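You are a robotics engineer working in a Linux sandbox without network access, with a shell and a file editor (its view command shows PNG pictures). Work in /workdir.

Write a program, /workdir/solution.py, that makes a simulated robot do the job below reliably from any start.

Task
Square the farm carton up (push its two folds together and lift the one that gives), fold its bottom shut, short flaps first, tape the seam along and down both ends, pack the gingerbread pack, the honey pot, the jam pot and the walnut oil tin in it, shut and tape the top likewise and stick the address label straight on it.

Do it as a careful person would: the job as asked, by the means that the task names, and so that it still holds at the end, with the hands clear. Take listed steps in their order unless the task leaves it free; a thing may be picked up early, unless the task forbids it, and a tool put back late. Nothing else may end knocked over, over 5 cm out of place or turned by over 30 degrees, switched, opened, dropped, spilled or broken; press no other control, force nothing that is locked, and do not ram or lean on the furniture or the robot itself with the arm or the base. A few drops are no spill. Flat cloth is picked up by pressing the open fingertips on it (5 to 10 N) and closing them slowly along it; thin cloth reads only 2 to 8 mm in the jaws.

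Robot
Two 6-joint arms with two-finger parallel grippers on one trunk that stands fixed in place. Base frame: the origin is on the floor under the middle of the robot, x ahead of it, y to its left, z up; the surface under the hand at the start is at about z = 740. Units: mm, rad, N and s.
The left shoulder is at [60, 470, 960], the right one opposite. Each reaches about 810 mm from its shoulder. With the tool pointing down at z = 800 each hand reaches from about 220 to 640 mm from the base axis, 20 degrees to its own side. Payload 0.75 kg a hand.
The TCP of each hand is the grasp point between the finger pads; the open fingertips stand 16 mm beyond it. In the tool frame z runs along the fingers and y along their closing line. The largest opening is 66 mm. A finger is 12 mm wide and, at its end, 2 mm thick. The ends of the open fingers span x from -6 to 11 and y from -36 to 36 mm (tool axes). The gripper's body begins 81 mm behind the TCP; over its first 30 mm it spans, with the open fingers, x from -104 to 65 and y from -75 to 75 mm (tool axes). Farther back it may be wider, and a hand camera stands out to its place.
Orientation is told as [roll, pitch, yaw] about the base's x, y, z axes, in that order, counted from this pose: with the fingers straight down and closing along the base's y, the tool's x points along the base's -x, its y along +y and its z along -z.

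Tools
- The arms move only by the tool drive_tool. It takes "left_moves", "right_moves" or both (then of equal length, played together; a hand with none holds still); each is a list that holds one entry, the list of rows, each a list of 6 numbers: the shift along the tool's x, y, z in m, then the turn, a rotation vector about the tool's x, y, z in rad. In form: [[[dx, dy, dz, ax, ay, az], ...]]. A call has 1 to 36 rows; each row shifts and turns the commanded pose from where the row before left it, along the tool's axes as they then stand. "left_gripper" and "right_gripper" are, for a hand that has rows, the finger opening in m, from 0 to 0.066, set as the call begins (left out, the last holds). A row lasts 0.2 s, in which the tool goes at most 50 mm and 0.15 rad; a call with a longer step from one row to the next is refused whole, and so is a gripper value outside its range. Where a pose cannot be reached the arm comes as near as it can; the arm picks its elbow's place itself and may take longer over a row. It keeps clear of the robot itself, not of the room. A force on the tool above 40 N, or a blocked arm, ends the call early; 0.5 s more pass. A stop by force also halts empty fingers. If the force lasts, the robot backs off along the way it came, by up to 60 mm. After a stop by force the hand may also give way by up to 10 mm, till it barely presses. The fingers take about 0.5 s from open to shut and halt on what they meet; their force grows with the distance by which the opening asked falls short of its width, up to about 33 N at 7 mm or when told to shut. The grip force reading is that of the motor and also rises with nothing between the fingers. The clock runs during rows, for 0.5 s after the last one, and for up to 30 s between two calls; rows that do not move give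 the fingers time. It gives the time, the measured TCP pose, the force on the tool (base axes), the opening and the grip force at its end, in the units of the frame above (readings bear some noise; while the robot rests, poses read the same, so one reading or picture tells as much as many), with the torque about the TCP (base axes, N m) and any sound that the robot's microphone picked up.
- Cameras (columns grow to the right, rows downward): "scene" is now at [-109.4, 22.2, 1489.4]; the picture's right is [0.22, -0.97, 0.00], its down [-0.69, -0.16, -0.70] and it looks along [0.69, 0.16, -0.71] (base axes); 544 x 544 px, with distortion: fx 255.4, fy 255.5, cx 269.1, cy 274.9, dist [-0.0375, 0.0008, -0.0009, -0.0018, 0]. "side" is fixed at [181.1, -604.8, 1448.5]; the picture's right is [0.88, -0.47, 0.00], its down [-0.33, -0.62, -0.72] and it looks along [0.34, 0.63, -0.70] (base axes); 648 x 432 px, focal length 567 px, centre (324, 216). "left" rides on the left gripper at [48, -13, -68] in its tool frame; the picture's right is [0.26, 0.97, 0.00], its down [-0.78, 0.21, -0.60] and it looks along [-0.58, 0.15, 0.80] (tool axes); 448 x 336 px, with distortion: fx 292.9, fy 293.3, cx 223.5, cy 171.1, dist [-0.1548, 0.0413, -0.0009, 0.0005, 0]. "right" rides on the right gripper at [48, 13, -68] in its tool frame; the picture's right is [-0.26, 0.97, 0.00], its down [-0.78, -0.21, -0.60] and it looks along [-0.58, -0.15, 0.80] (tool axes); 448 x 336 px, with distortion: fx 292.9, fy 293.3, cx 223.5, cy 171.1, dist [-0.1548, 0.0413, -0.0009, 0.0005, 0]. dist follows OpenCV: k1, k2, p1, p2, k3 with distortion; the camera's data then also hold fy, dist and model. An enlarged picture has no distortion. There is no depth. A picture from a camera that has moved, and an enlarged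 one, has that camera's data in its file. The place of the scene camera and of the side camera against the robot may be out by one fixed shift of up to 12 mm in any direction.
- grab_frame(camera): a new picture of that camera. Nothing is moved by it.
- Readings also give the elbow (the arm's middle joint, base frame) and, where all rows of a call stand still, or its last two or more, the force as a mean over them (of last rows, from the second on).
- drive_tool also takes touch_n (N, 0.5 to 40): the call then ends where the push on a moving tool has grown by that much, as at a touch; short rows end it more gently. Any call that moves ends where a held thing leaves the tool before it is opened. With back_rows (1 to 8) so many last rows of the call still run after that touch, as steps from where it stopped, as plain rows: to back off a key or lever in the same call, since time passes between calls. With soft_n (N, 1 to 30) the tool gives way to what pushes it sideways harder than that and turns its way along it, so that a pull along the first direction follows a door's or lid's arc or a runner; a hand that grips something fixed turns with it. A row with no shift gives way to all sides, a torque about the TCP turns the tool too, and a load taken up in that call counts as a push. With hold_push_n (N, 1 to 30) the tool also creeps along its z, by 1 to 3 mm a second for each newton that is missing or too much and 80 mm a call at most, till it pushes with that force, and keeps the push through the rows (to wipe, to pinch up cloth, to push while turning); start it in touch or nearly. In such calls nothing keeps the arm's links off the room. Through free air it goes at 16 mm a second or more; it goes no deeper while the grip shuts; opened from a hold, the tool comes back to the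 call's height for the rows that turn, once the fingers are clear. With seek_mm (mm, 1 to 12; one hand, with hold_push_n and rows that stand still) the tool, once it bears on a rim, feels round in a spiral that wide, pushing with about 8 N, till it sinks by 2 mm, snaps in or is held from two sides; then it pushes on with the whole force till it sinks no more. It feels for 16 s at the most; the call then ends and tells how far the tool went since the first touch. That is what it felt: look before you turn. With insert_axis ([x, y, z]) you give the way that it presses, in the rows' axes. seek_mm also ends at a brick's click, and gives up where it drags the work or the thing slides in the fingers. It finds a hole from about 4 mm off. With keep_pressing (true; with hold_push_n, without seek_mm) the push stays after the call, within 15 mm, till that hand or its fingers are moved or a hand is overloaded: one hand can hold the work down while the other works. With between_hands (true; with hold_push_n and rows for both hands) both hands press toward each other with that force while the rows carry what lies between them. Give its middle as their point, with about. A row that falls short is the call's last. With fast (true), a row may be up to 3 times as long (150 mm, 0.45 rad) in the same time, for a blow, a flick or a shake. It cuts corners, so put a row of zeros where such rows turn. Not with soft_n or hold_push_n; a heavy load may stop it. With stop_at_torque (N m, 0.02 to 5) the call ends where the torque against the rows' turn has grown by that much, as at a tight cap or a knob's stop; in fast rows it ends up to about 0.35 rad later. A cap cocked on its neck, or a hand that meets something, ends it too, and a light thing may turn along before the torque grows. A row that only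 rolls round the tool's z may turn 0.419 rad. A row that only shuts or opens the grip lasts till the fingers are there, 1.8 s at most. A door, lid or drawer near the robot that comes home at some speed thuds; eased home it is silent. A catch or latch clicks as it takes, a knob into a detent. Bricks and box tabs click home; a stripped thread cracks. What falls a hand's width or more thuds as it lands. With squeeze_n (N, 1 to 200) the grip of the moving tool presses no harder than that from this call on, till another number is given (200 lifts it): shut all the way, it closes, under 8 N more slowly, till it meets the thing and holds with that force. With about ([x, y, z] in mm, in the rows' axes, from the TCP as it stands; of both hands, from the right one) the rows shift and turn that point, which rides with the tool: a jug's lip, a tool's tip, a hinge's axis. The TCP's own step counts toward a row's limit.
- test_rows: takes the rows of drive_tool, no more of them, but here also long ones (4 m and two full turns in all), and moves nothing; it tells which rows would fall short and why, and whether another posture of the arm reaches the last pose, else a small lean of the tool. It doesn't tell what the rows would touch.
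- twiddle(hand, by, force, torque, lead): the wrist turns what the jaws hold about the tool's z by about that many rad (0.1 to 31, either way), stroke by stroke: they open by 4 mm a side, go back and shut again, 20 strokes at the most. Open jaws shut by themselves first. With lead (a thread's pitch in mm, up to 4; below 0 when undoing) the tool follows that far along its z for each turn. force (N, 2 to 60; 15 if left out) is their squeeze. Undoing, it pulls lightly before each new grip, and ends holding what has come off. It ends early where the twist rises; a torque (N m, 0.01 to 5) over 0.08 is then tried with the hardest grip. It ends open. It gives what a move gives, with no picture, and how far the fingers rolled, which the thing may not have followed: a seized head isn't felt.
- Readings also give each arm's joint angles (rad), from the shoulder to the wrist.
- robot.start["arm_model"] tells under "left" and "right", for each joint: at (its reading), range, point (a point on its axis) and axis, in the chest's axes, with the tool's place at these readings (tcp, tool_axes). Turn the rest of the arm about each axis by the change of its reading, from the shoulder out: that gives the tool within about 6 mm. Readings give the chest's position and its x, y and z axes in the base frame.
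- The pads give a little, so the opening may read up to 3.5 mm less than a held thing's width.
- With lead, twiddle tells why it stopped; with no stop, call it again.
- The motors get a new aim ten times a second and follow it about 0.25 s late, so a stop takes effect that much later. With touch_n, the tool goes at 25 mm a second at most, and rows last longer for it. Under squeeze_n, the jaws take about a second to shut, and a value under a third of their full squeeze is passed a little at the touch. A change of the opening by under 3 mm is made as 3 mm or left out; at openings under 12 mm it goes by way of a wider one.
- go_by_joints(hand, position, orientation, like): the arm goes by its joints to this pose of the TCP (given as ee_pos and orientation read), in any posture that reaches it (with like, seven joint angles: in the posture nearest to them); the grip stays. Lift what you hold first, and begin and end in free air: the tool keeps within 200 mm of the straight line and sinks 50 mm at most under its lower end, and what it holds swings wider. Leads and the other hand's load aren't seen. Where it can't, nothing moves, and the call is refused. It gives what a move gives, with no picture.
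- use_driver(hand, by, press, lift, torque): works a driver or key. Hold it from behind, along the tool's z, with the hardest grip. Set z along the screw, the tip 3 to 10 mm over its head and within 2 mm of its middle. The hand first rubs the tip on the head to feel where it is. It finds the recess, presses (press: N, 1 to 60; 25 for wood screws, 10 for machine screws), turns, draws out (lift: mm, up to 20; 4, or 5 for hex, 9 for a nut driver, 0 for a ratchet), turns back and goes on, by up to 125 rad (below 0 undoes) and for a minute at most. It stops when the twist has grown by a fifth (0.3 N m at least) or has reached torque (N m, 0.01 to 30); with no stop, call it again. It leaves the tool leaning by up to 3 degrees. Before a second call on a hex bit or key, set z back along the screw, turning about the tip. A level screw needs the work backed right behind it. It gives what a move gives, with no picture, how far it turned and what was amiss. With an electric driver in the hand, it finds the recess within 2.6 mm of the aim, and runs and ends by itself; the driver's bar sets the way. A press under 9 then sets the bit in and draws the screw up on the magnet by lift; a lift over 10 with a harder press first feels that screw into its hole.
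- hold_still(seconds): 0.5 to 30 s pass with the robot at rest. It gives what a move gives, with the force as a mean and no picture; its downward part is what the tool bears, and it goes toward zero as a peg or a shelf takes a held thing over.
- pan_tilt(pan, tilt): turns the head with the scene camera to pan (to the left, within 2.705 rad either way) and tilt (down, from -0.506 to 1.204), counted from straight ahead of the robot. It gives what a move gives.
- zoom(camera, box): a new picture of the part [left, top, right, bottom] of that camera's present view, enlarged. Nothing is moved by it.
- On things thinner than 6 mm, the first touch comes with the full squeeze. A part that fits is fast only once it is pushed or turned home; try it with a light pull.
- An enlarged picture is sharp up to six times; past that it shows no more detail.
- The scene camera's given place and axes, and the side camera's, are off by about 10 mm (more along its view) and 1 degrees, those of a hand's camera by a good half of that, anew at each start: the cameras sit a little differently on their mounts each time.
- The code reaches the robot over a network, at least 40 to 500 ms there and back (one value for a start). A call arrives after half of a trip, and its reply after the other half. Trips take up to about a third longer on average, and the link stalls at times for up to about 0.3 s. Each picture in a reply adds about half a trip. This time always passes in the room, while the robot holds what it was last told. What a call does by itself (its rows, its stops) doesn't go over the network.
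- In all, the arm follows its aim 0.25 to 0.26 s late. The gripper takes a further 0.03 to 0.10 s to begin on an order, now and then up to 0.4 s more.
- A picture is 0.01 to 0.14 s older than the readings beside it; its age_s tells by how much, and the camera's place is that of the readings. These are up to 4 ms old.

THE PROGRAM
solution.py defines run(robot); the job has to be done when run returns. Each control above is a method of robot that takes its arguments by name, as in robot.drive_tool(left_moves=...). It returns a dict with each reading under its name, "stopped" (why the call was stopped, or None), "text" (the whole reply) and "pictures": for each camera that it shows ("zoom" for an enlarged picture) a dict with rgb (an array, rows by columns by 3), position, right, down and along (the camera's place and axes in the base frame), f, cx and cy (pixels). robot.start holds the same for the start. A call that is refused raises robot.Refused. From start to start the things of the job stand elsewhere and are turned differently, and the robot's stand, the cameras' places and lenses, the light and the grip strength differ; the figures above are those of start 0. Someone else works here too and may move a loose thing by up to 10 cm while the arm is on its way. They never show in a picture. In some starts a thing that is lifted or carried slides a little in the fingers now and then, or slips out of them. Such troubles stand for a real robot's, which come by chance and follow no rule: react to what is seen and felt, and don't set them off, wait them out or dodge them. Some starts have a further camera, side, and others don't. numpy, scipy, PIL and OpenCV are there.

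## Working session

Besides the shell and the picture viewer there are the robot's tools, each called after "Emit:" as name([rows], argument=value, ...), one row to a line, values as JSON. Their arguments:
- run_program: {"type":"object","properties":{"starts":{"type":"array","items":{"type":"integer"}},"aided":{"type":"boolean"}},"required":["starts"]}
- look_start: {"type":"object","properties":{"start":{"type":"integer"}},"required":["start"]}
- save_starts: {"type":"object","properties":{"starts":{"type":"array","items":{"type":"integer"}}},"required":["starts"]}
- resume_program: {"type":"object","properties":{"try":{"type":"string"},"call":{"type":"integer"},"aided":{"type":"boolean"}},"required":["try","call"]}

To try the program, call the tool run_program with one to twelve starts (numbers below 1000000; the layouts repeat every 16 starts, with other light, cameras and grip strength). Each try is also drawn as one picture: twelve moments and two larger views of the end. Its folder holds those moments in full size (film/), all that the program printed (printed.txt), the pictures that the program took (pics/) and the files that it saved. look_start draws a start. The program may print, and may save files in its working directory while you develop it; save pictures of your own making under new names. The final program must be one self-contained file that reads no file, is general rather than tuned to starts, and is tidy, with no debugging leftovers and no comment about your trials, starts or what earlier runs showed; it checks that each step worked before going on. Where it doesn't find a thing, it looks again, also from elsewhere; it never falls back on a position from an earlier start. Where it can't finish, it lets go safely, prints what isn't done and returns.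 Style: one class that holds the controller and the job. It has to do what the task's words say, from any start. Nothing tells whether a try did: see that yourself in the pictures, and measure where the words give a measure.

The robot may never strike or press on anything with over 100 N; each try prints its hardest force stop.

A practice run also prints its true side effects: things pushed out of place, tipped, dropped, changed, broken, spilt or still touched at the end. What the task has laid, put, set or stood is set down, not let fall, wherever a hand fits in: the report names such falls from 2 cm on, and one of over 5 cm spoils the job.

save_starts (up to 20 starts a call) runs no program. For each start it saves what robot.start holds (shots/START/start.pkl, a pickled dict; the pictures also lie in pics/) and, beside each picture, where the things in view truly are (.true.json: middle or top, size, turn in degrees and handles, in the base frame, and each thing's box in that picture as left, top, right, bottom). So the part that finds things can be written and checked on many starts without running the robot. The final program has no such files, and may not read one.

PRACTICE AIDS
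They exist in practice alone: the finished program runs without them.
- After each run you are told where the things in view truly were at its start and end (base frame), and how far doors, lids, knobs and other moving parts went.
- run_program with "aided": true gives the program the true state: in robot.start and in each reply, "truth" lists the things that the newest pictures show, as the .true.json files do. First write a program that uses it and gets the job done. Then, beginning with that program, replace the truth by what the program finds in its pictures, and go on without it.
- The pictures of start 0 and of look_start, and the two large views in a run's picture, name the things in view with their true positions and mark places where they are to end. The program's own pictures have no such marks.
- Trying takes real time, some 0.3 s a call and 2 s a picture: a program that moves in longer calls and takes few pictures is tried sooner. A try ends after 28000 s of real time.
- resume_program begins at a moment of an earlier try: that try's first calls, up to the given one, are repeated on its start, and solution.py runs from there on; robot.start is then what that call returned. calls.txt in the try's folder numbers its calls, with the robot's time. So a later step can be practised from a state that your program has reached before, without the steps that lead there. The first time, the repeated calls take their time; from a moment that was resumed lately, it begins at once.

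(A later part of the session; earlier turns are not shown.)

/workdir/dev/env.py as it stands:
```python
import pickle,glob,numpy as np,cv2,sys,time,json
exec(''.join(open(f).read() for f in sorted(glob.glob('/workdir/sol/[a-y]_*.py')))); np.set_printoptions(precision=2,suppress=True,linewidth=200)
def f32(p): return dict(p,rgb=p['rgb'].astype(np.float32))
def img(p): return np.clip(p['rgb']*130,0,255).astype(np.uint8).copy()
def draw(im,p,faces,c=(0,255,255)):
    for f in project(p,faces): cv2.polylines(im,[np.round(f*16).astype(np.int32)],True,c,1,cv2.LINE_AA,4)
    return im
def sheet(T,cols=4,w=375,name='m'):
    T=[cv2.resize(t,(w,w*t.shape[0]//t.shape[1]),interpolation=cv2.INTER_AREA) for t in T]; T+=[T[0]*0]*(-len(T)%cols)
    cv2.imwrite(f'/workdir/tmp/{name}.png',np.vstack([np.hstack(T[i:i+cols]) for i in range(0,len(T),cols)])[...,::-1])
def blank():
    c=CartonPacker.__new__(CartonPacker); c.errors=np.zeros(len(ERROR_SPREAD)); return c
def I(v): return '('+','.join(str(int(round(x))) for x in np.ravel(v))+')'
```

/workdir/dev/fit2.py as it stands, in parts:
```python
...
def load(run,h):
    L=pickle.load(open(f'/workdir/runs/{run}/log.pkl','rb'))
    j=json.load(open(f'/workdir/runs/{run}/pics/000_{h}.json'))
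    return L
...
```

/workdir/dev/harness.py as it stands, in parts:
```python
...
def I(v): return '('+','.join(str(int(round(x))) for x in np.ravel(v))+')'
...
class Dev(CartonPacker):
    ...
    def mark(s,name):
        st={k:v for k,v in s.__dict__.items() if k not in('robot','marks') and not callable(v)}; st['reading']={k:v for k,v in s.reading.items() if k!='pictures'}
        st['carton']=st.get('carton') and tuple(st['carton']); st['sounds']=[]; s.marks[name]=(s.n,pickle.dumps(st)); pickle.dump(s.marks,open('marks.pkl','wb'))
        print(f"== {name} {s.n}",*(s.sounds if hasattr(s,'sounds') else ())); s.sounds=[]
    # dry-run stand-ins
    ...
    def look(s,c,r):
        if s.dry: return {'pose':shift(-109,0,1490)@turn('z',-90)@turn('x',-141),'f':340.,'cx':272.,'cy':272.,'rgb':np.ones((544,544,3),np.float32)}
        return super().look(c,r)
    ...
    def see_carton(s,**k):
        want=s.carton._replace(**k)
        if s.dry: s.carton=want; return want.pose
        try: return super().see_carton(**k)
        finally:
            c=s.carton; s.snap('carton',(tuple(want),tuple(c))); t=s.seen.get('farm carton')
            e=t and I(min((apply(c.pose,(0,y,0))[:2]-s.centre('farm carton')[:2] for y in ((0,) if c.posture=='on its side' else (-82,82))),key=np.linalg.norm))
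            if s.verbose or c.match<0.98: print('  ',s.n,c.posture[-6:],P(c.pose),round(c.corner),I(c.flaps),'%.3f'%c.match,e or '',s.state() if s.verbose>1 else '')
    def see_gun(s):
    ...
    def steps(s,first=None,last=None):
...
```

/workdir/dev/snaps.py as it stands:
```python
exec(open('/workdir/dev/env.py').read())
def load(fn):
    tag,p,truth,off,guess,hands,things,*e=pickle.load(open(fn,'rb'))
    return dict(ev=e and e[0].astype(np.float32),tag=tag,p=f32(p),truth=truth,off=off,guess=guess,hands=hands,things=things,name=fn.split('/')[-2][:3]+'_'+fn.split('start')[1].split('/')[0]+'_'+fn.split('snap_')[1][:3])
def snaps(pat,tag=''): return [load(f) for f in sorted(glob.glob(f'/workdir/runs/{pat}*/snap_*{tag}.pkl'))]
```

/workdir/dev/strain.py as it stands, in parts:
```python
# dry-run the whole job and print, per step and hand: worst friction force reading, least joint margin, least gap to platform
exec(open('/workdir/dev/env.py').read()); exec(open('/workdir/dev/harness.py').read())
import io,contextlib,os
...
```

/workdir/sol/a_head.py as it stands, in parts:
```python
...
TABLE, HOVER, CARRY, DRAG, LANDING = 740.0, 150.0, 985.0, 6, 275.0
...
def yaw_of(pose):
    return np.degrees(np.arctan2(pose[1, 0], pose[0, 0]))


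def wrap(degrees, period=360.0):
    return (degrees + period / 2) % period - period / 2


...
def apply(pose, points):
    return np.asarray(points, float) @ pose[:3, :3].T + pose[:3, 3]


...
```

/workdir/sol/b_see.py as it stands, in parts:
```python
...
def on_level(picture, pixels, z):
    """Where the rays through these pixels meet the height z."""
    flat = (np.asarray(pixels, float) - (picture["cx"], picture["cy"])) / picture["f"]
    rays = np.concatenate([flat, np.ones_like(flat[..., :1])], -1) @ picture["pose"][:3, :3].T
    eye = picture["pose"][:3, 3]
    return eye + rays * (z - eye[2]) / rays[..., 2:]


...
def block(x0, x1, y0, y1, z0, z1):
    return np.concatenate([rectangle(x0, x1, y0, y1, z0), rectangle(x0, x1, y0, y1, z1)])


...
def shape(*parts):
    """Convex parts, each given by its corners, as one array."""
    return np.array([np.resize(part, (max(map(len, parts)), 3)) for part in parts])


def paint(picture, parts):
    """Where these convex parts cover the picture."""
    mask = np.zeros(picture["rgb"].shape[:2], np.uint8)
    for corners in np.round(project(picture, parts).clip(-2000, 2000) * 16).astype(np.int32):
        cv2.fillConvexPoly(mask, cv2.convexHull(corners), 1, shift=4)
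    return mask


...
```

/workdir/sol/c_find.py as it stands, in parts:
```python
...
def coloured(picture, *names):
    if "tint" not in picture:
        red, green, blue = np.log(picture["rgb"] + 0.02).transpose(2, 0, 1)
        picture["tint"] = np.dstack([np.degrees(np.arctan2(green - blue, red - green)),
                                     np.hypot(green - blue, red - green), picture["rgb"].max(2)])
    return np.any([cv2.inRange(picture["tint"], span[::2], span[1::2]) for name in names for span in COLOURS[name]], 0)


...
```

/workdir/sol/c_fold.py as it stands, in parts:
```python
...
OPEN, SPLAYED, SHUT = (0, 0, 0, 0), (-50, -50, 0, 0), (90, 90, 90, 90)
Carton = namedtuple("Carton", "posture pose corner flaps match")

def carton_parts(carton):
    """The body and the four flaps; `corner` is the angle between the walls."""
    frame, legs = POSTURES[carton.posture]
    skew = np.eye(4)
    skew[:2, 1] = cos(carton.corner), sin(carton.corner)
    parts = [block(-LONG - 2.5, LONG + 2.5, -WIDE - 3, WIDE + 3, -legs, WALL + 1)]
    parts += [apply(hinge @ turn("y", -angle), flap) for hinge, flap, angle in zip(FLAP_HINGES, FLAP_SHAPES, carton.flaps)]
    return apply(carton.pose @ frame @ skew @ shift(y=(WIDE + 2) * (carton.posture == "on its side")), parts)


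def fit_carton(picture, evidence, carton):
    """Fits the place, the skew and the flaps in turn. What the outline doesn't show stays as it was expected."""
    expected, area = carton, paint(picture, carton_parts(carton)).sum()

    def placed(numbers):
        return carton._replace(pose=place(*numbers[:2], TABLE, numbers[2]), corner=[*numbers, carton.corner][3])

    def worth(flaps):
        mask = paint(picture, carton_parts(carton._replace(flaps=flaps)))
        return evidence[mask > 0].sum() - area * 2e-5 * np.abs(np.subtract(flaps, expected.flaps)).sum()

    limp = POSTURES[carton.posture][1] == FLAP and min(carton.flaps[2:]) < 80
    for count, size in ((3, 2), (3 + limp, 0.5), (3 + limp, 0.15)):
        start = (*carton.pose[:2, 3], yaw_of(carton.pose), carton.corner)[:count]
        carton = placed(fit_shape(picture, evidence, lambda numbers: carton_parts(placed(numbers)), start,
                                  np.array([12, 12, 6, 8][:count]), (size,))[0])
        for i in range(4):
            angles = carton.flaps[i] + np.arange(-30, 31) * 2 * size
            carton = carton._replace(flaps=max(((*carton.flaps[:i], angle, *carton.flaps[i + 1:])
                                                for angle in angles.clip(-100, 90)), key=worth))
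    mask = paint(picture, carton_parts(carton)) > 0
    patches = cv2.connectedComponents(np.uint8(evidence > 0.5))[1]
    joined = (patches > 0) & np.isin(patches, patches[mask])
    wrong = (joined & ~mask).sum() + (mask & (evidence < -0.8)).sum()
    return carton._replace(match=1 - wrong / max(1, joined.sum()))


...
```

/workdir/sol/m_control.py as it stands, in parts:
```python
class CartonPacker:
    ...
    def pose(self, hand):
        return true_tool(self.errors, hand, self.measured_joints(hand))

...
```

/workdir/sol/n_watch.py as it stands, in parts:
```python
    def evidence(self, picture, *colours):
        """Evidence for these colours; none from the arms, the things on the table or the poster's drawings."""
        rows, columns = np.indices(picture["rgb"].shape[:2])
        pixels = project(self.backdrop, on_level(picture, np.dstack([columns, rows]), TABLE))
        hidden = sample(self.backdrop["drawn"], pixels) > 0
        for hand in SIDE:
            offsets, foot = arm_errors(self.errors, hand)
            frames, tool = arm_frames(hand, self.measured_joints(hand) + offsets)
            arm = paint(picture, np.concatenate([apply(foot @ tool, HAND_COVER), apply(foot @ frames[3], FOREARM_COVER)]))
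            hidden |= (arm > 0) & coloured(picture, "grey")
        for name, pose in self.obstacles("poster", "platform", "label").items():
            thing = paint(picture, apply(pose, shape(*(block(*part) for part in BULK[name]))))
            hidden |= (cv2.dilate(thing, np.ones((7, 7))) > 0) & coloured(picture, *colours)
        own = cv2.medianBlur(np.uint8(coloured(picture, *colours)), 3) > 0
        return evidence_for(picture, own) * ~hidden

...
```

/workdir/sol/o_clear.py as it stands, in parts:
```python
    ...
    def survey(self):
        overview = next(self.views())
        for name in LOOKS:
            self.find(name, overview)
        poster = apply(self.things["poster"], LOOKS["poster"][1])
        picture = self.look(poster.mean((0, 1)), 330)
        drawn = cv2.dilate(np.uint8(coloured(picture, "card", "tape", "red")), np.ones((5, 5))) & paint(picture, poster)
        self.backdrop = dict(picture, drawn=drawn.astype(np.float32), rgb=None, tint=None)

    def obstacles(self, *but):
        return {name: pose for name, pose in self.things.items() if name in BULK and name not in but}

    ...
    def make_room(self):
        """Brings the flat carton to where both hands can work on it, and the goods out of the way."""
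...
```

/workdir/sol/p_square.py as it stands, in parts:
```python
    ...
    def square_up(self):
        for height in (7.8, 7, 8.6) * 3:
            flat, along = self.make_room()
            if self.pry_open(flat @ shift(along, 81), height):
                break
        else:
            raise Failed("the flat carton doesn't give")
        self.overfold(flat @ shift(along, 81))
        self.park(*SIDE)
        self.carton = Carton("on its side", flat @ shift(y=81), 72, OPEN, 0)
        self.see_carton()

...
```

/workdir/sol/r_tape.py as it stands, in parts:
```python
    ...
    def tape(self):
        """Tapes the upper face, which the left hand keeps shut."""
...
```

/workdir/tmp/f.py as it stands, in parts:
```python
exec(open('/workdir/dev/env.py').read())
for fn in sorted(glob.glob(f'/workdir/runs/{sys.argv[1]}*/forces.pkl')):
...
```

```bash
cd /workdir; cat > tmp/v.py <<'E'
exec(open('/workdir/dev/env.py').read())
T=[]
for f in sorted(glob.glob(f'/workdir/runs/{sys.argv[1]}*/snap_*carton.pkl')):
    n=int(f.split('snap_')[1][:3])
    if sys.argv[2:] and str(n) not in sys.argv[2:]: continue
    tag,p,seen,off,(want,got),hands,things,e=pickle.load(open(f,'rb')); p=f32(p); im=img(p)
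    ev=np.dstack([np.clip(-e,0,1)*120,np.clip(e,0,1)*200,e*0]).astype(np.uint8)
    draw(ev,p,carton_parts(Carton(*got)).reshape(-1,4,3),(255,255,0)); cv2.putText(im,str(n),(5,25),0,0.8,(255,255,0),2)
    T+=[im,ev]
sheet(T,4,340)
E
python3 tmp/v.py 102 193 241 266 361 394 157
```

```text
(no output)
```

View /workdir/tmp/m.png

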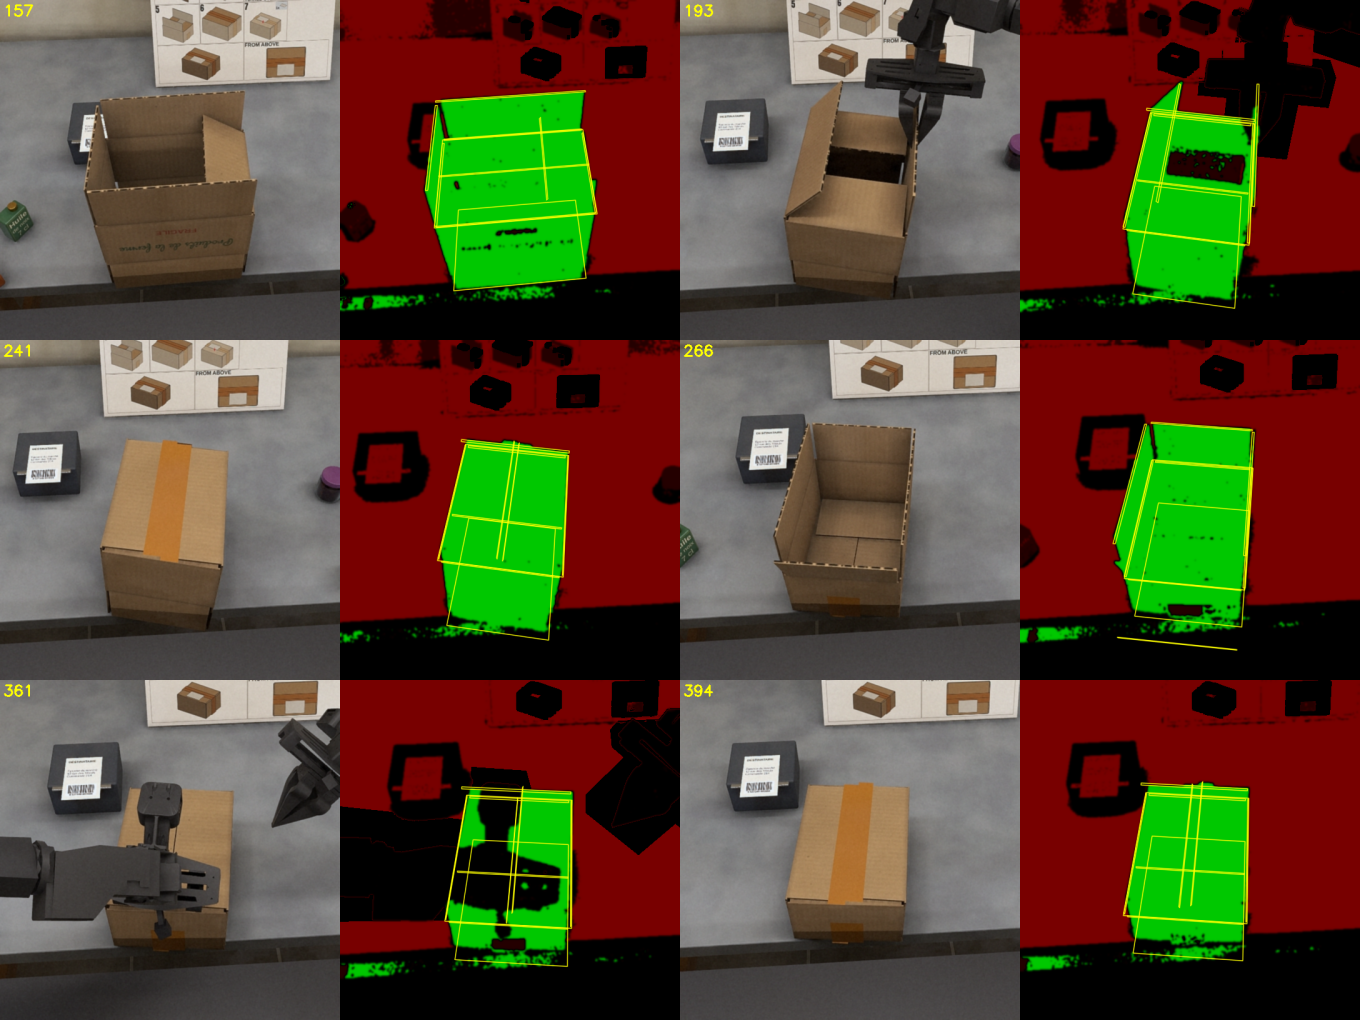

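```bash
cd /workdir; python3 - <<'E'
p='sol/o_clear.py'; s=open(p).read()
a=s.index('        poster = apply(self.things["poster"]'); b=s.index("    def obstacles")
s=s[:a]+'''
    def note_backdrop(self):
        """Notes what else has the carton's or the tape gun's colours: the poster's drawings, the floor."""
        picture = self.look((450, -40, 800), 480)
        flat = paint(picture, apply(self.things["flat carton"], shape(block(-146, 146, -200, 200, 0, 14))))
        alike = np.uint8(coloured(picture, "card", "shaded card", "tape", "red")) * (flat == 0)
        alike = cv2.dilate(cv2.morphologyEx(alike, cv2.MORPH_CLOSE, np.ones((3, 21))), np.ones((5, 5)))
        self.backdrop = dict(picture, alike=alike.astype(np.float32), rgb=None, tint=None)

'''+s[b:]
open(p,'w').write(s)
p='sol/n_watch.py'; s=open(p).read()
s=s.replace('self.backdrop["drawn"]','self.backdrop["alike"]').replace("the things on the table or the poster's drawings","the things on the table or the backdrop")
open(p,'w').write(s)
p='sol/p_square.py'; s=open(p).read()
s=s.replace('''            flat, along = self.make_room()
''','''            flat, along = self.make_room()
            self.note_backdrop()
''')
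open(p,'w').write(s)
p='sol/c_fold.py'; s=open(p).read()
s=s.replace('''        return evidence[mask > 0].sum() - area * 2e-5 * np.abs(np.subtract(flaps, expected.flaps)).sum()''',
'''        return evidence[mask > 0].sum() - area * PRIOR * np.square(np.subtract(flaps, expected.flaps)).sum()''')
s=s.replace('''        for i in range(4):
            angles = carton.flaps[i] + np.arange(-30, 31) * 2 * size
            carton = carton._replace(flaps=max(((*carton.flaps[:i], angle, *carton.flaps[i + 1:])
                                                for angle in angles.clip(-100, 90)), key=worth))''','''        for i in np.flatnonzero(np.less(expected.flaps, 80)):
            angles = expected.flaps[i] + np.arange(-16, 17)
            carton = carton._replace(flaps=max(((*carton.flaps[:i], angle, *carton.flaps[i + 1:])
                                                for angle in angles), key=worth))''')
s=s.replace("def carton_parts","PRIOR=2e-5\ndef carton_parts")
open(p,'w').write(s)
E
cat > tmp/t6.py <<'E'
exec(open('/workdir/dev/snaps.py').read())
S=snaps('102','carton'); B=snaps('100_start1/../100_start1','carton')[0] if 0 else load('/workdir/runs/100_start1/snap_130_carton.pkl')
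EXP={145:(0,0,0,0),157:(0,0,60,0),169:(0,0,57,57),188:(39,0,85,85),193:(39,0,85,85),208:SHUT,241:SHUT,251:OPEN,266:OPEN,361:SHUT,394:SHUT}
for PRIOR in (5e-6,2e-5,1e-4):
  print(PRIOR)
  for s in S:
    n=int(s['name'][-3:]); p=s['p']; want=Carton(*s['guess'][0])._replace(flaps=EXP.get(n,SPLAYED))
    if 290<n<340: continue
    r,c=np.indices(p['rgb'].shape[:2]); X=on_level(p,np.dstack([c,r]),TABLE)
    e=s['ev']*~((X[...,0]<258)&(X[...,0]>150))
    f=fit_carton(p,e,want); t=s['truth']['farm carton']; ce=np.array(t['centre'][:2])+s['off']
    print('  ',n,I([*f.pose[:2,3],yaw_of(f.pose)]),round(f.corner),I(f.flaps),'%.3f'%f.match,I(min((apply(f.pose,(0,y,0))[:2]-ce for y in (-82,82)),key=np.linalg.norm)),'yaw %.1f'%wrap(yaw_of(f.pose)-t['yaw'],180),end=' |' if n in (145,169,193,241,266,361) else '\n')
E
python3 tmp/t6.py
```

```text
5e-06
   145 (334,0,-90) 87 (2,2,2,3) 0.998 (-1,-4) yaw -0.5 |   157 (337,3,-88) 87 (3,-1,60,3) 0.997 (1,-4) yaw -0.5
   169 (340,-2,-90) 87 (3,-5,57,57) 0.991 (1,-5) yaw 0.0 |   188 (333,-7,-90) 89 (39,-2,85,85) 0.987 (-4,-2) yaw 0.3
   193 (346,-62,-12) 89 (37,1,85,85) 0.998 (0,-2) yaw -1.0 |   208 (345,-67,-11) 89 (90,90,90,90) 0.998 (1,-1) yaw 0.8
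   241 (349,-66,-11) 89 (90,90,90,90) 0.996 (4,-1) yaw 0.6 |   251 (322,-34,0) 89 (0,4,-7,0) 0.996 (-2,-5) yaw 90.0
   266 (359,4,-10) 89 (0,1,0,0) 0.997 (-4,0) yaw 0.3 |   274 (358,2,-10) 89 (-48,-49,1,0) 0.992 (-3,0) yaw 0.5
   290 (359,2,-9) 89 (-49,-49,1,0) 0.993 (-3,0) yaw 0.6
   361 (361,-4,-7) 89 (90,90,90,90) 1.000 (-4,0) yaw 0.6 |   394 (363,-7,-7) 89 (90,90,90,90) 0.996 (-4,0) yaw 0.7
2e-05
   145 (334,0,-89) 87 (3,2,2,2) 0.999 (-1,-5) yaw -0.4 |   157 (337,3,-89) 88 (3,0,60,3) 0.997 (1,-3) yaw -0.7
   169 (339,-3,-90) 87 (2,-3,57,57) 0.991 (1,-6) yaw 0.4 |   188 (333,-7,-90) 89 (39,-2,85,85) 0.987 (-4,-2) yaw 0.3
   193 (346,-62,-12) 89 (37,1,85,85) 0.998 (0,-2) yaw -1.0 |   208 (345,-67,-11) 89 (90,90,90,90) 0.998 (1,-1) yaw 0.8
   241 (349,-66,-11) 89 (90,90,90,90) 0.996 (4,-1) yaw 0.6 |   251 (322,-34,0) 89 (0,3,0,0) 0.996 (-2,-5) yaw 90.0
   266 (359,4,-10) 89 (0,1,0,0) 0.997 (-4,0) yaw 0.3 |   274 (358,2,-10) 89 (-48,-49,1,0) 0.992 (-3,0) yaw 0.5
   290 (359,2,-9) 89 (-49,-49,1,0) 0.993 (-3,0) yaw 0.6
   361 (361,-4,-7) 89 (90,90,90,90) 1.000 (-4,0) yaw 0.6 |   394 (363,-7,-7) 89 (90,90,90,90) 0.996 (-4,0) yaw 0.7
0.0001
   145 (334,-1,-89) 86 (2,1,2,2) 0.999 (-1,-5) yaw -0.3 |   157 (335,2,-88) 87 (1,0,60,2) 0.996 (0,-5) yaw 0.1
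   169 (338,-3,-90) 87 (1,-2,57,57) 0.990 (0,-6) yaw 0.4 |   188 (333,-7,-90) 89 (39,-1,85,85) 0.987 (-4,-2) yaw 0.3
   193 (347,-62,-12) 89 (38,1,85,85) 0.999 (1,-2) yaw -0.8 |   208 (345,-67,-11) 89 (90,90,90,90) 0.998 (1,-1) yaw 0.8
   241 (349,-66,-11) 89 (90,90,90,90) 0.996 (4,-1) yaw 0.6 |   251 (322,-34,-1) 89 (1,2,0,0) 0.994 (-3,-4) yaw 89.5
   266 (358,4,-10) 89 (0,0,0,0) 0.997 (-4,0) yaw 0.4 |   274 (359,2,-9) 89 (-49,-49,1,0) 0.993 (-3,0) yaw 0.6
   290 (359,2,-9) 89 (-49,-49,1,0) 0.993 (-3,0) yaw 0.6
   361 (361,-4,-7) 89 (90,90,90,90) 1.000 (-4,0) yaw 0.6 |   394 (363,-7,-7) 89 (90,90,90,90) 0.996 (-4,0) yaw 0.7
```

```bash
cd /workdir; sed -i 's/^PRIOR=2e-5$//; s/area \* PRIOR/area * 2e-5/' sol/c_fold.py; python3 - <<'E'
p='/workdir/sol/c_fold.py'; s=open(p).read(); s=s.replace("\n\n\n\ndef carton_parts","\n\n\ndef carton_parts"); open(p,'w').write(s)
p='/workdir/dev/harness.py'; s=open(p).read()
s=s.replace("if s.verbose or c.match<0.98:","if s.verbose or c.match<0.98 or e and max(map(abs,eval(e)))>6:")
s=s.replace('''print(f"== {name} {s.n}",*(s.sounds if hasattr(s,'sounds') else ()))''','''print(f"== {name} {s.n}",*(s.sounds if hasattr(s,'sounds') else ()),end='\\n' if name in ('label','taped') else ' ')''')
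open(p,'w').write(s)
E
dev/b 6 <<'E'
def run(robot):
    d=Dev(robot); d.verbose=0; d.steps()
E
```

```text
dry ok
```

Emit:
run_program(starts=[6,10,14,3], aided=true)

```text
start 6: the program ran to its end; ended at 794 s after 396 calls; force stops 0; side effects: none; picture: runs/103_start6/film.png
truly, at the start (base frame, mm): farm carton middle [339.0, 80.0, 742.0], turned -99.0 degrees; gingerbread pack middle [251.0, 327.0, 761.0], turned -13.0 degrees; farm carton inside top [290.0, 88.0, 823.0], turned -99.0 degrees; honey pot middle [218.0, -236.0, 769.0], turned 55.0 degrees; jam pot middle [384.0, -225.0, 769.0], turned -70.0 degrees; walnut oil tin middle [313.0, 449.0, 774.0], turned -149.0 degrees; address label middle [383.0, 306.0, 815.0], turned -75.0 degrees; farm carton back wall middle [314.0, -78.0, 751.0], turned to 178.0 degrees (shut 90.0, open 0.0); farm carton back top flap middle [409.0, -93.0, 751.0], turned to 0.0 degrees (shut 90.0, open 0.0); farm carton back bottom flap middle [219.0, -62.0, 751.0], turned to 0.0 degrees (shut 90.0, open 0.0); label feeder middle [415.0, 315.0, 777.0], turned -75.0 degrees; farm carton front top flap middle [434.0, 65.0, 742.0], turned to 0.0 degrees (shut 90.0, open 0.0); farm carton left wall middle [344.0, 110.0, 748.0], turned to 2.0 degrees (shut 90.0, open 0.0); farm carton left top flap middle [435.0, 95.0, 748.0], turned to 0.0 degrees (shut 90.0, open 0.0); farm carton front bottom flap middle [244.0, 95.0, 742.0], turned to 0.0 degrees (shut 90.0, open 0.0); farm carton left bottom flap middle [252.0, 125.0, 748.0], turned to 0.0 degrees (shut 90.0, open 0.0)
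truly, at the end (base frame, mm): farm carton middle [363.0, -89.0, 797.0], turned 172.0 degrees; gingerbread pack middle [436.0, -17.0, 768.0], turned 81.0 degrees; walnut oil tin middle [307.0, -1.0, 782.0], turned 172.0 degrees; address label middle [383.0, 306.0, 815.0], turned -75.0 degrees; label feeder middle [415.0, 315.0, 777.0], turned -75.0 degrees; farm carton back wall middle [382.0, 73.0, 797.0], turned to 91.5 degrees (shut 90.0, open 0.0); farm carton back top flap middle [376.0, 33.0, 853.0], turned to 90.3 degrees (shut 90.0, open 0.0); farm carton right top flap middle [302.0, 3.0, 849.0], turned to 90.0 degrees (shut 90.0, open 0.0); farm carton right wall middle [262.0, 8.0, 797.0], turned to 88.5 degrees (shut 90.0, open 0.0); farm carton left top flap middle [443.0, -19.0, 849.0], turned to 90.0 degrees (shut 90.0, open 0.0); farm carton front top flap middle [368.0, -49.0, 853.0], turned to 90.1 degrees (shut 90.0, open 0.0); farm carton left wall middle [483.0, -24.0, 797.0], turned to 88.5 degrees (shut 90.0, open 0.0); red tape gun middle [414.0, -381.0, 769.0], turned 9.0 degrees; leaflet middle [632.0, 26.0, 873.0], turned -84.0 degrees
truly, parts that move: farm carton back wall turns from 90 (shut) to 0 (open) degrees: 178 at the start, 48.5 to 178 on the way, 91.5 at the end; farm carton back top flap turns from 90 (shut) to 0 (open) degrees: 0 at the start, -97.2 to 90.3 on the way, 90.3 at the end; farm carton back bottom flap turns from 90 (shut) to 0 (open) degrees: 0 at the start, -10.7 to 90.3 on the way, 90 at the end; farm carton front top flap turns from 90 (shut) to 0 (open) degrees: 0 at the start, -98.8 to 90.3 on the way, 90.1 at the end; farm carton left wall turns from 90 (shut) to 0 (open) degrees: 2 at the start, 2 to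 131.5 on the way, 88.5 at the end; farm carton left top flap turns from 90 (shut) to 0 (open) degrees: 0 at the start, 0 to 112 on the way, 90 at the end; farm carton front bottom flap turns from 90 (shut) to 0 (open) degrees: 0 at the start, -9.3 to 90.3 on the way, 90 at the end; farm carton left bottom flap turns from 90 (shut) to 0 (open) degrees: 0 at the start, -0.2 to 115.8 on the way, 89.7 at the end
== cal 60   pry 102 117 (322,21,-5) 7.8 True (15)
== squared 126 == standing 141 == shut 204     gun (-205,33,-4) (0,0,0) (1,-1,-1)
== taped 237 216:r 217:rr 218:rr 223:r 224:rr 225:rr 226:r 227:snap
== over 262 == packed 334 == topshut 357     gun (-215,33,3) (0,-11,3) (-2,0,-5)
== taped2 390 370:r 371:rrr 373:rr 376:r 377:rr 378:rr 379:rsnapr 380:snap FAILED label a pose was out of reach ['stick_label', 'take_label', 'move', 'move']
#393 l p(296,284,857) e(0,0,0) r(0,0,0) F(0,-4,4) w24.1
#393 r p(330,-471,1133) e(0,0,0) r(0,0,0) F(3,1,-3) w49.6
     bb=90 bt=90 bw=92 ft=90 lb=90 lt=90 rt=90 rw=88 ('(363,-89,797)', 172.0, 90)

start 10: the program crashed; ended at 539 s after 250 calls; force stops 0; side effects: none; picture: runs/103_start10/film.png
truly, at the start (base frame, mm): farm carton middle [274.0, -55.0, 742.0], turned -68.0 degrees; gingerbread pack middle [279.0, 168.0, 761.0], turned 160.0 degrees; farm carton inside top [228.0, -74.0, 823.0], turned -68.0 degrees; honey pot middle [214.0, -417.0, 769.0], turned 2.0 degrees; jam pot middle [308.0, -415.0, 769.0], turned -97.0 degrees; walnut oil tin middle [340.0, 261.0, 774.0], turned 65.0 degrees; address label middle [539.0, 67.0, 815.0], turned -81.0 degrees; farm carton back wall middle [334.0, -203.0, 751.0], turned to 178.0 degrees (shut 90.0, open 0.0); farm carton left top flap middle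 [348.0, 8.0, 748.0], turned to 0.0 degrees (shut 90.0, open 0.0); farm carton back top flap middle [424.0, -166.0, 751.0], turned to 0.0 degrees (shut 90.0, open 0.0); farm carton front top flap middle [363.0, -18.0, 742.0], turned to 0.0 degrees (shut 90.0, open 0.0); farm carton back bottom flap middle [245.0, -239.0, 751.0], turned to 0.0 degrees (shut 90.0, open 0.0); farm carton left wall middle [262.0, -27.0, 748.0], turned to 2.0 degrees (shut 90.0, open 0.0); label feeder middle [572.0, 72.0, 777.0], turned -81.0 degrees; farm carton left bottom flap middle [177.0, -62.0, 748.0], turned to 0.0 degrees (shut 90.0, open 0.0); leaflet middle [679.0, -241.0, 873.0], turned -104.0 degrees
truly, at the end (base frame, mm): farm carton middle [336.0, -112.0, 853.0], turned 92.0 degrees; gingerbread pack middle [305.0, 353.0, 761.0], turned 180.0 degrees; farm carton inside top [384.0, -29.0, 857.0], turned 92.0 degrees; honey pot middle [214.0, -417.0, 769.0], turned 2.0 degrees; jam pot middle [433.0, -431.0, 769.0], turned -98.0 degrees; walnut oil tin middle [340.0, 261.0, 774.0], turned 65.0 degrees; address label middle [539.0, 67.0, 815.0], turned -81.0 degrees; farm carton left top flap middle [242.0, -38.0, 965.0], turned to 0.1 degrees (shut 90.0, open 0.0); farm carton back top flap middle [235.0, 49.0, 854.0], turned to -0.3 degrees (shut 90.0, open 0.0); farm carton left wall middle [334.0, -35.0, 965.0], turned to 87.6 degrees (shut 90.0, open 0.0); farm carton back wall middle [332.0, 51.0, 854.0], turned to 92.4 degrees (shut 90.0, open 0.0); farm carton front top flap middle [240.0, -114.0, 853.0], turned to 1.0 degrees (shut 90.0, open 0.0); farm carton left bottom flap middle [386.0, -34.0, 925.0], turned to 89.9 degrees (shut 90.0, open 0.0); farm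 carton back bottom flap middle [388.0, 12.0, 852.0], turned to 90.2 degrees (shut 90.0, open 0.0); farm carton right top flap middle [242.0, -29.0, 743.0], turned to 1.1 degrees (shut 90.0, open 0.0); farm carton front bottom flap middle [391.0, -70.0, 855.0], turned to 89.9 degrees (shut 90.0, open 0.0)
truly, parts that move: farm carton back wall turns from 90 (shut) to 0 (open) degrees: 178 at the start, 49 to 178 on the way, 92.4 at the end; farm carton left top flap turns from 90 (shut) to 0 (open) degrees: 0 at the start, 0 to 0.1 on the way, 0.1 at the end; farm carton back top flap turns from 90 (shut) to 0 (open) degrees: 0 at the start, -3 to 1.2 on the way, -0.3 at the end; farm carton front top flap turns from 90 (shut) to 0 (open) degrees: 0 at the start, -1.8 to 3 on the way, 1 at the end; farm carton back bottom flap turns from 90 (shut) to 0 (open) degrees: 0 at the start, -10.5 to 90.3 on the way, 90.2 at the end; farm carton left wall turns from 90 (shut) to 0 (open) degrees: 2 at the start, 2 to 131 on the way, 87.6 at the end; farm carton left bottom flap turns from 90 (shut) to 0 (open) degrees: 0 at the start, 0 to 115.5 on the way, 89.9 at the end; farm carton front bottom flap turns from 90 (shut) to 0 (open) degrees: 0 at the start, -9.2 to 90.3 on the way, 89.9 at the end
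== cal 60   pry 102 118 (350,-96,0) 7.8 True (13)
== squared 127 == standing 142 == shut 205     gun (-215,33,-6) (0,-1,-1) (-1,1,0)
== taped 238 218:r 219:rr 224:r 225:rr 226:r 229:snap
Traceback (most recent call last):
  File "solution.py", line 1620, in run
    d=Dev(robot); d.verbose=0; d.steps()
                               ~~~~~~~^^
  File "solution.py", line 1611, in steps
    try: S[k]()
         ~~~~^^
  File "solution.py", line 1473, in turn_over
    self.turn_upright(self.see_carton(posture="on its end", pose=place(400, -30), flaps=OPEN), BOX_SPOT)
    ~~~~~~~~~~~~~~~~~^^^^^^^^^^^^^^^^^^^^^^^^^^^^^^^^^^^^^^^^^^^^^^^^^^^^^^^^^^^^^^^^^^^^^^^^^^^^^^^^^^^
  File "solution.py", line 1354, in turn_upright
    self.stand_up(middle, middle, WIDE + 2, (169, 116), spot, WALL + FLAP)
    ~~~~~~~~~~~~~^^^^^^^^^^^^^^^^^^^^^^^^^^^^^^^^^^^^^^^^^^^^^^^^^^^^^^^^^
  File "solution.py", line 1094, in stand_up
    self.swing(hand, shift(z=110) @ pinch(before, side, 70), (0.9, -0.5, 2.3, 0, 0.6, 0.9))
    ~~~~~~~~~~^^^^^^^^^^^^^^^^^^^^^^^^^^^^^^^^^^^^^^^^^^^^^^^^^^^^^^^^^^^^^^^^^^^^^^^^^^^^^
  File "solution.py", line 595, in swing
    reply = self.call("go_by_joints", hand=hand, position=sent[:3, 3].tolist(),
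  File "solution.py", line 1520, in call
    n=len(s.heard); r=super().call(control,**k); s.n+=1; s.note(r)
                      ~~~~~~~~~~~~^^^^^^^^^^^^^
  File "solution.py", line 558, in call
    reply = getattr(self.robot, control)(**arguments)
Refused: it found no way there; nothing moved

start 14: the program crashed; ended at 464 s after 249 calls; force stops 0; side effects: none; picture: runs/103_start14/film.png
truly, at the start (base frame, mm): farm carton middle [473.0, -89.0, 742.0], turned -88.0 degrees; gingerbread pack middle [352.0, 246.0, 761.0], turned -10.0 degrees; farm carton inside top [424.0, -91.0, 823.0], turned -88.0 degrees; honey pot middle [360.0, -451.0, 769.0], turned -60.0 degrees; jam pot middle [452.0, -417.0, 769.0], turned -36.0 degrees; walnut oil tin middle [383.0, 86.0, 774.0], turned -2.0 degrees; address label middle [634.0, 120.0, 815.0], turned -64.0 degrees; farm carton left bottom flap middle [380.0, -63.0, 748.0], turned to 0.0 degrees (shut 90.0, open 0.0); farm carton front bottom flap middle [377.0, -93.0, 742.0], turned to 0.0 degrees (shut 90.0, open 0.0); farm carton left wall middle [472.0, -59.0, 748.0], turned to 2.0 degrees (shut 90.0, open 0.0); farm carton back bottom flap middle [384.0, -253.0, 751.0], turned to 0.0 degrees (shut 90.0, open 0.0); farm carton back wall middle [480.0, -249.0, 751.0], turned to 178.0 degrees (shut 90.0, open 0.0); farm carton left top flap middle [565.0, -55.0, 748.0], turned to 0.0 degrees (shut 90.0, open 0.0); farm carton front top flap middle [570.0, -85.0, 742.0], turned to 0.0 degrees (shut 90.0, open 0.0); farm carton back top flap middle [576.0, -245.0, 751.0], turned to 0.0 degrees (shut 90.0, open 0.0); label feeder middle [663.0, 134.0, 777.0], turned -64.0 degrees
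truly, at the end (base frame, mm): farm carton middle [413.0, -110.0, 853.0], turned 89.0 degrees; gingerbread pack middle [349.0, 308.0, 761.0], turned 1.0 degrees; farm carton inside top [465.0, -30.0, 857.0], turned 89.0 degrees; honey pot middle [360.0, -451.0, 769.0], turned -60.0 degrees; jam pot middle [452.0, -417.0, 769.0], turned -36.0 degrees; walnut oil tin middle [346.0, 381.0, 774.0], turned 1.0 degrees; address label middle [634.0, 120.0, 815.0], turned -64.0 degrees; farm carton left top flap middle [323.0, -30.0, 965.0], turned to 0.0 degrees (shut 90.0, open 0.0); farm carton back top flap middle [321.0, 56.0, 854.0], turned to -0.2 degrees (shut 90.0, open 0.0); farm carton left wall middle [415.0, -33.0, 965.0], turned to 87.6 degrees (shut 90.0, open 0.0); farm carton back wall middle [417.0, 54.0, 854.0], turned to 92.4 degrees (shut 90.0, open 0.0); farm carton front top flap middle [317.0, -106.0, 853.0], turned to 2.2 degrees (shut 90.0, open 0.0); farm carton left bottom flap middle [467.0, -34.0, 925.0], turned to 89.9 degrees (shut 90.0, open 0.0); farm carton back bottom flap middle [472.0, 12.0, 852.0], turned to 90.2 degrees (shut 90.0, open 0.0); farm carton right top flap middle [323.0, -21.0, 742.0], turned to 0.1 degrees (shut 90.0, open 0.0); farm carton front bottom flap middle [470.0, -71.0, 855.0], turned to 89.8 degrees (shut 90.0, open 0.0)
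truly, parts that move: farm carton left bottom flap turns from 90 (shut) to 0 (open) degrees: 0 at the start, -0.1 to 117.1 on the way, 89.9 at the end; farm carton front bottom flap turns from 90 (shut) to 0 (open) degrees: 0 at the start, -8.6 to 90.3 on the way, 89.8 at the end; farm carton left wall turns from 90 (shut) to 0 (open) degrees: 2 at the start, 2 to 130.6 on the way, 87.6 at the end; farm carton back bottom flap turns from 90 (shut) to 0 (open) degrees: 0 at the start, -11.4 to 90.3 on the way, 90.2 at the end; farm carton back wall turns from 90 (shut) to 0 (open) degrees: 178 at the start, 49.4 to 178 on the way, 92.4 at the end; farm carton left top flap turns from 90 (shut) to 0 (open) degrees: 0 at the start, 0 to 0 on the way, 0 at the end; farm carton front top flap turns from 90 (shut) to 0 (open) degrees: 0 at the start, 0 to 3.9 on the way, 2.2 at the end; farm carton back top flap turns from 90 (shut) to 0 (open) degrees: 0 at the start, -4.6 to 1.6 on the way, -0.2 at the end
== cal 60   pry 102 117 (396,0,-2) 7.8 True (17)
== squared 126 == standing 141 == shut 204     gun (-197,33,-16) (0,8,2) (-9,0,6)
== taped 237 217:r 218:rr 223:r 224:rrr 225:rr 226:r 227:rsnap
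Traceback (most recent call last):
  File "solution.py", line 1620, in run
    d=Dev(robot); d.verbose=0; d.steps()
                               ~~~~~~~^^
  File "solution.py", line 1611, in steps
    try: S[k]()
         ~~~~^^
  File "solution.py", line 1473, in turn_over
    self.turn_upright(self.see_carton(posture="on its end", pose=place(400, -30), flaps=OPEN), BOX_SPOT)
    ~~~~~~~~~~~~~~~~~^^^^^^^^^^^^^^^^^^^^^^^^^^^^^^^^^^^^^^^^^^^^^^^^^^^^^^^^^^^^^^^^^^^^^^^^^^^^^^^^^^^
  File "solution.py", line 1354, in turn_upright
    self.stand_up(middle, middle, WIDE + 2, (169, 116), spot, WALL + FLAP)
    ~~~~~~~~~~~~~^^^^^^^^^^^^^^^^^^^^^^^^^^^^^^^^^^^^^^^^^^^^^^^^^^^^^^^^^
  File "solution.py", line 1094, in stand_up
    self.swing(hand, shift(z=110) @ pinch(before, side, 70), (0.9, -0.5, 2.3, 0, 0.6, 0.9))
    ~~~~~~~~~~^^^^^^^^^^^^^^^^^^^^^^^^^^^^^^^^^^^^^^^^^^^^^^^^^^^^^^^^^^^^^^^^^^^^^^^^^^^^^
  File "solution.py", line 595, in swing
    reply = self.call("go_by_joints", hand=hand, position=sent[:3, 3].tolist(),
  File "solution.py", line 1520, in call
    n=len(s.heard); r=super().call(control,**k); s.n+=1; s.note(r)
                      ~~~~~~~~~~~~^^^^^^^^^^^^^
  File "solution.py", line 558, in call
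    reply = getattr(self.robot, control)(**arguments)
Refused: it found no way there; nothing moved

start 3: the program crashed; ended at 613 s after 319 calls; force stops 0; side effects: none; picture: runs/103_start3/film.png
truly, at the start (base frame, mm): gingerbread pack middle [309.0, 289.0, 761.0], turned -1.0 degrees; farm carton inside top [437.0, -23.0, 823.0], turned -173.0 degrees; honey pot middle [238.0, -318.0, 769.0], turned 131.0 degrees; jam pot middle [433.0, -260.0, 769.0], turned -171.0 degrees; walnut oil tin middle [292.0, 142.0, 774.0], turned -47.0 degrees; address label middle [483.0, 212.0, 815.0], turned -63.0 degrees; label feeder middle [512.0, 227.0, 777.0], turned -63.0 degrees; farm carton front bottom flap middle [431.0, 24.0, 742.0], turned to 0.0 degrees (shut 90.0, open 0.0); farm carton left bottom flap middle [462.0, 24.0, 748.0], turned to 0.0 degrees (shut 90.0, open 0.0); farm carton back bottom flap middle [273.0, 4.0, 751.0], turned to 0.0 degrees (shut 90.0, open 0.0); farm carton back wall middle [285.0, -92.0, 751.0], turned to 178.0 degrees (shut 90.0, open 0.0); farm carton back top flap middle [297.0, -188.0, 751.0], turned to 0.0 degrees (shut 90.0, open 0.0); farm carton left wall middle [473.0, -68.0, 748.0], turned to 2.0 degrees (shut 90.0, open 0.0); farm carton front top flap middle [455.0, -167.0, 742.0], turned to 0.0 degrees (shut 90.0, open 0.0); farm carton left top flap middle [485.0, -160.0, 748.0], turned to 0.0 degrees (shut 90.0, open 0.0)
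truly, at the end (base frame, mm): farm carton middle [321.0, -112.0, 853.0], turned 91.0 degrees; gingerbread pack middle [429.0, 356.0, 761.0], turned 46.0 degrees; farm carton inside top [369.0, -30.0, 857.0], turned 91.0 degrees; honey pot middle [530.0, -332.0, 769.0], turned 131.0 degrees; jam pot middle [431.0, -357.0, 769.0], turned -171.0 degrees; walnut oil tin middle [329.0, 382.0, 774.0], turned -45.0 degrees; address label middle [483.0, 212.0, 815.0], turned -63.0 degrees; farm carton left top flap middle [227.0, -36.0, 965.0], turned to 0.1 degrees (shut 90.0, open 0.0); farm carton back top flap middle [222.0, 50.0, 854.0], turned to -0.1 degrees (shut 90.0, open 0.0); farm carton left wall middle [320.0, -35.0, 965.0], turned to 87.6 degrees (shut 90.0, open 0.0); farm carton back wall middle [318.0, 52.0, 854.0], turned to 92.4 degrees (shut 90.0, open 0.0); farm carton front top flap middle [225.0, -113.0, 853.0], turned to 0.8 degrees (shut 90.0, open 0.0); farm carton left bottom flap middle [371.0, -34.0, 925.0], turned to 89.9 degrees (shut 90.0, open 0.0); farm carton back bottom flap middle [374.0, 12.0, 852.0], turned to 90.2 degrees (shut 90.0, open 0.0); farm carton right top flap middle [227.0, -27.0, 743.0], turned to 1.1 degrees (shut 90.0, open 0.0); farm carton front bottom flap middle [376.0, -70.0, 855.0], turned to 90.1 degrees (shut 90.0, open 0.0)
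truly, parts that move: farm carton front bottom flap turns from 90 (shut) to 0 (open) degrees: 0 at the start, -9.8 to 90.3 on the way, 90.1 at the end; farm carton left bottom flap turns from 90 (shut) to 0 (open) degrees: 0 at the start, 0 to 114.7 on the way, 89.9 at the end; farm carton back bottom flap turns from 90 (shut) to 0 (open) degrees: 0 at the start, -11.2 to 90.3 on the way, 90.2 at the end; farm carton back wall turns from 90 (shut) to 0 (open) degrees: 178 at the start, 49.5 to 178 on the way, 92.4 at the end; farm carton back top flap turns from 90 (shut) to 0 (open) degrees: 0 at the start, -3.1 to 1.4 on the way, -0.1 at the end; farm carton left wall turns from 90 (shut) to 0 (open) degrees: 2 at the start, 2 to 130.5 on the way, 87.6 at the end; farm carton front top flap turns from 90 (shut) to 0 (open) degrees: 0 at the start, -0.5 to 3.9 on the way, 0.8 at the end; farm carton left top flap turns from 90 (shut) to 0 (open) degrees: 0 at the start, 0 to 0.1 on the way, 0.1 at the end
== cal 60   pry 142 161 (312,3,5) 7.8 False (6)
  pry 172 187 (319,-1,5) 7 True (15)
== squared 196 == standing 211 == shut 274     gun (-208,33,-1) (0,-2,1) (0,-1,-3)
== taped 307 287:r 288:rr 289:r 290:rr 293:r 294:rr 295:rr 296:r 297:snap
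Traceback (most recent call last):
  File "solution.py", line 1620, in run
    d=Dev(robot); d.verbose=0; d.steps()
                               ~~~~~~~^^
  File "solution.py", line 1611, in steps
    try: S[k]()
         ~~~~^^
  File "solution.py", line 1473, in turn_over
    self.turn_upright(self.see_carton(posture="on its end", pose=place(400, -30), flaps=OPEN), BOX_SPOT)
    ~~~~~~~~~~~~~~~~~^^^^^^^^^^^^^^^^^^^^^^^^^^^^^^^^^^^^^^^^^^^^^^^^^^^^^^^^^^^^^^^^^^^^^^^^^^^^^^^^^^^
  File "solution.py", line 1354, in turn_upright
    self.stand_up(middle, middle, WIDE + 2, (169, 116), spot, WALL + FLAP)
    ~~~~~~~~~~~~~^^^^^^^^^^^^^^^^^^^^^^^^^^^^^^^^^^^^^^^^^^^^^^^^^^^^^^^^^
  File "solution.py", line 1094, in stand_up
    self.swing(hand, shift(z=110) @ pinch(before, side, 70), (0.9, -0.5, 2.3, 0, 0.6, 0.9))
    ~~~~~~~~~~^^^^^^^^^^^^^^^^^^^^^^^^^^^^^^^^^^^^^^^^^^^^^^^^^^^^^^^^^^^^^^^^^^^^^^^^^^^^^
  File "solution.py", line 595, in swing
    reply = self.call("go_by_joints", hand=hand, position=sent[:3, 3].tolist(),
  File "solution.py", line 1520, in call
    n=len(s.heard); r=super().call(control,**k); s.n+=1; s.note(r)
                      ~~~~~~~~~~~~^^^^^^^^^^^^^
  File "solution.py", line 558, in call
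    reply = getattr(self.robot, control)(**arguments)
Refused: it found no way there; nothing moved
```

```bash
cd /workdir
cat > tmp/w.py <<'E'
exec(open('/workdir/dev/env.py').read())
T=[]
for a in sys.argv[1:]:
    r,ns=a.split(':')
    for n in ns.split(','):
        f=glob.glob(f'/workdir/runs/{r}/snap_{int(n):03d}_*.pkl')[0]
        p=f32(pickle.load(open(f,'rb'))[1]); im=np.clip(np.clip(p['rgb'],0,9)**0.6*150,0,255).astype(np.uint8)[90:500,90:450].copy(); cv2.putText(im,r[9:]+':'+n,(5,25),0,0.8,(255,255,0),2); T.append(im)
sheet(T,4,330)
E
python3 tmp/w.py 103_start6:237,262,390 103_start10:238,248 103_start14:237,247 103_start3:307
```

```text
(no output)
```

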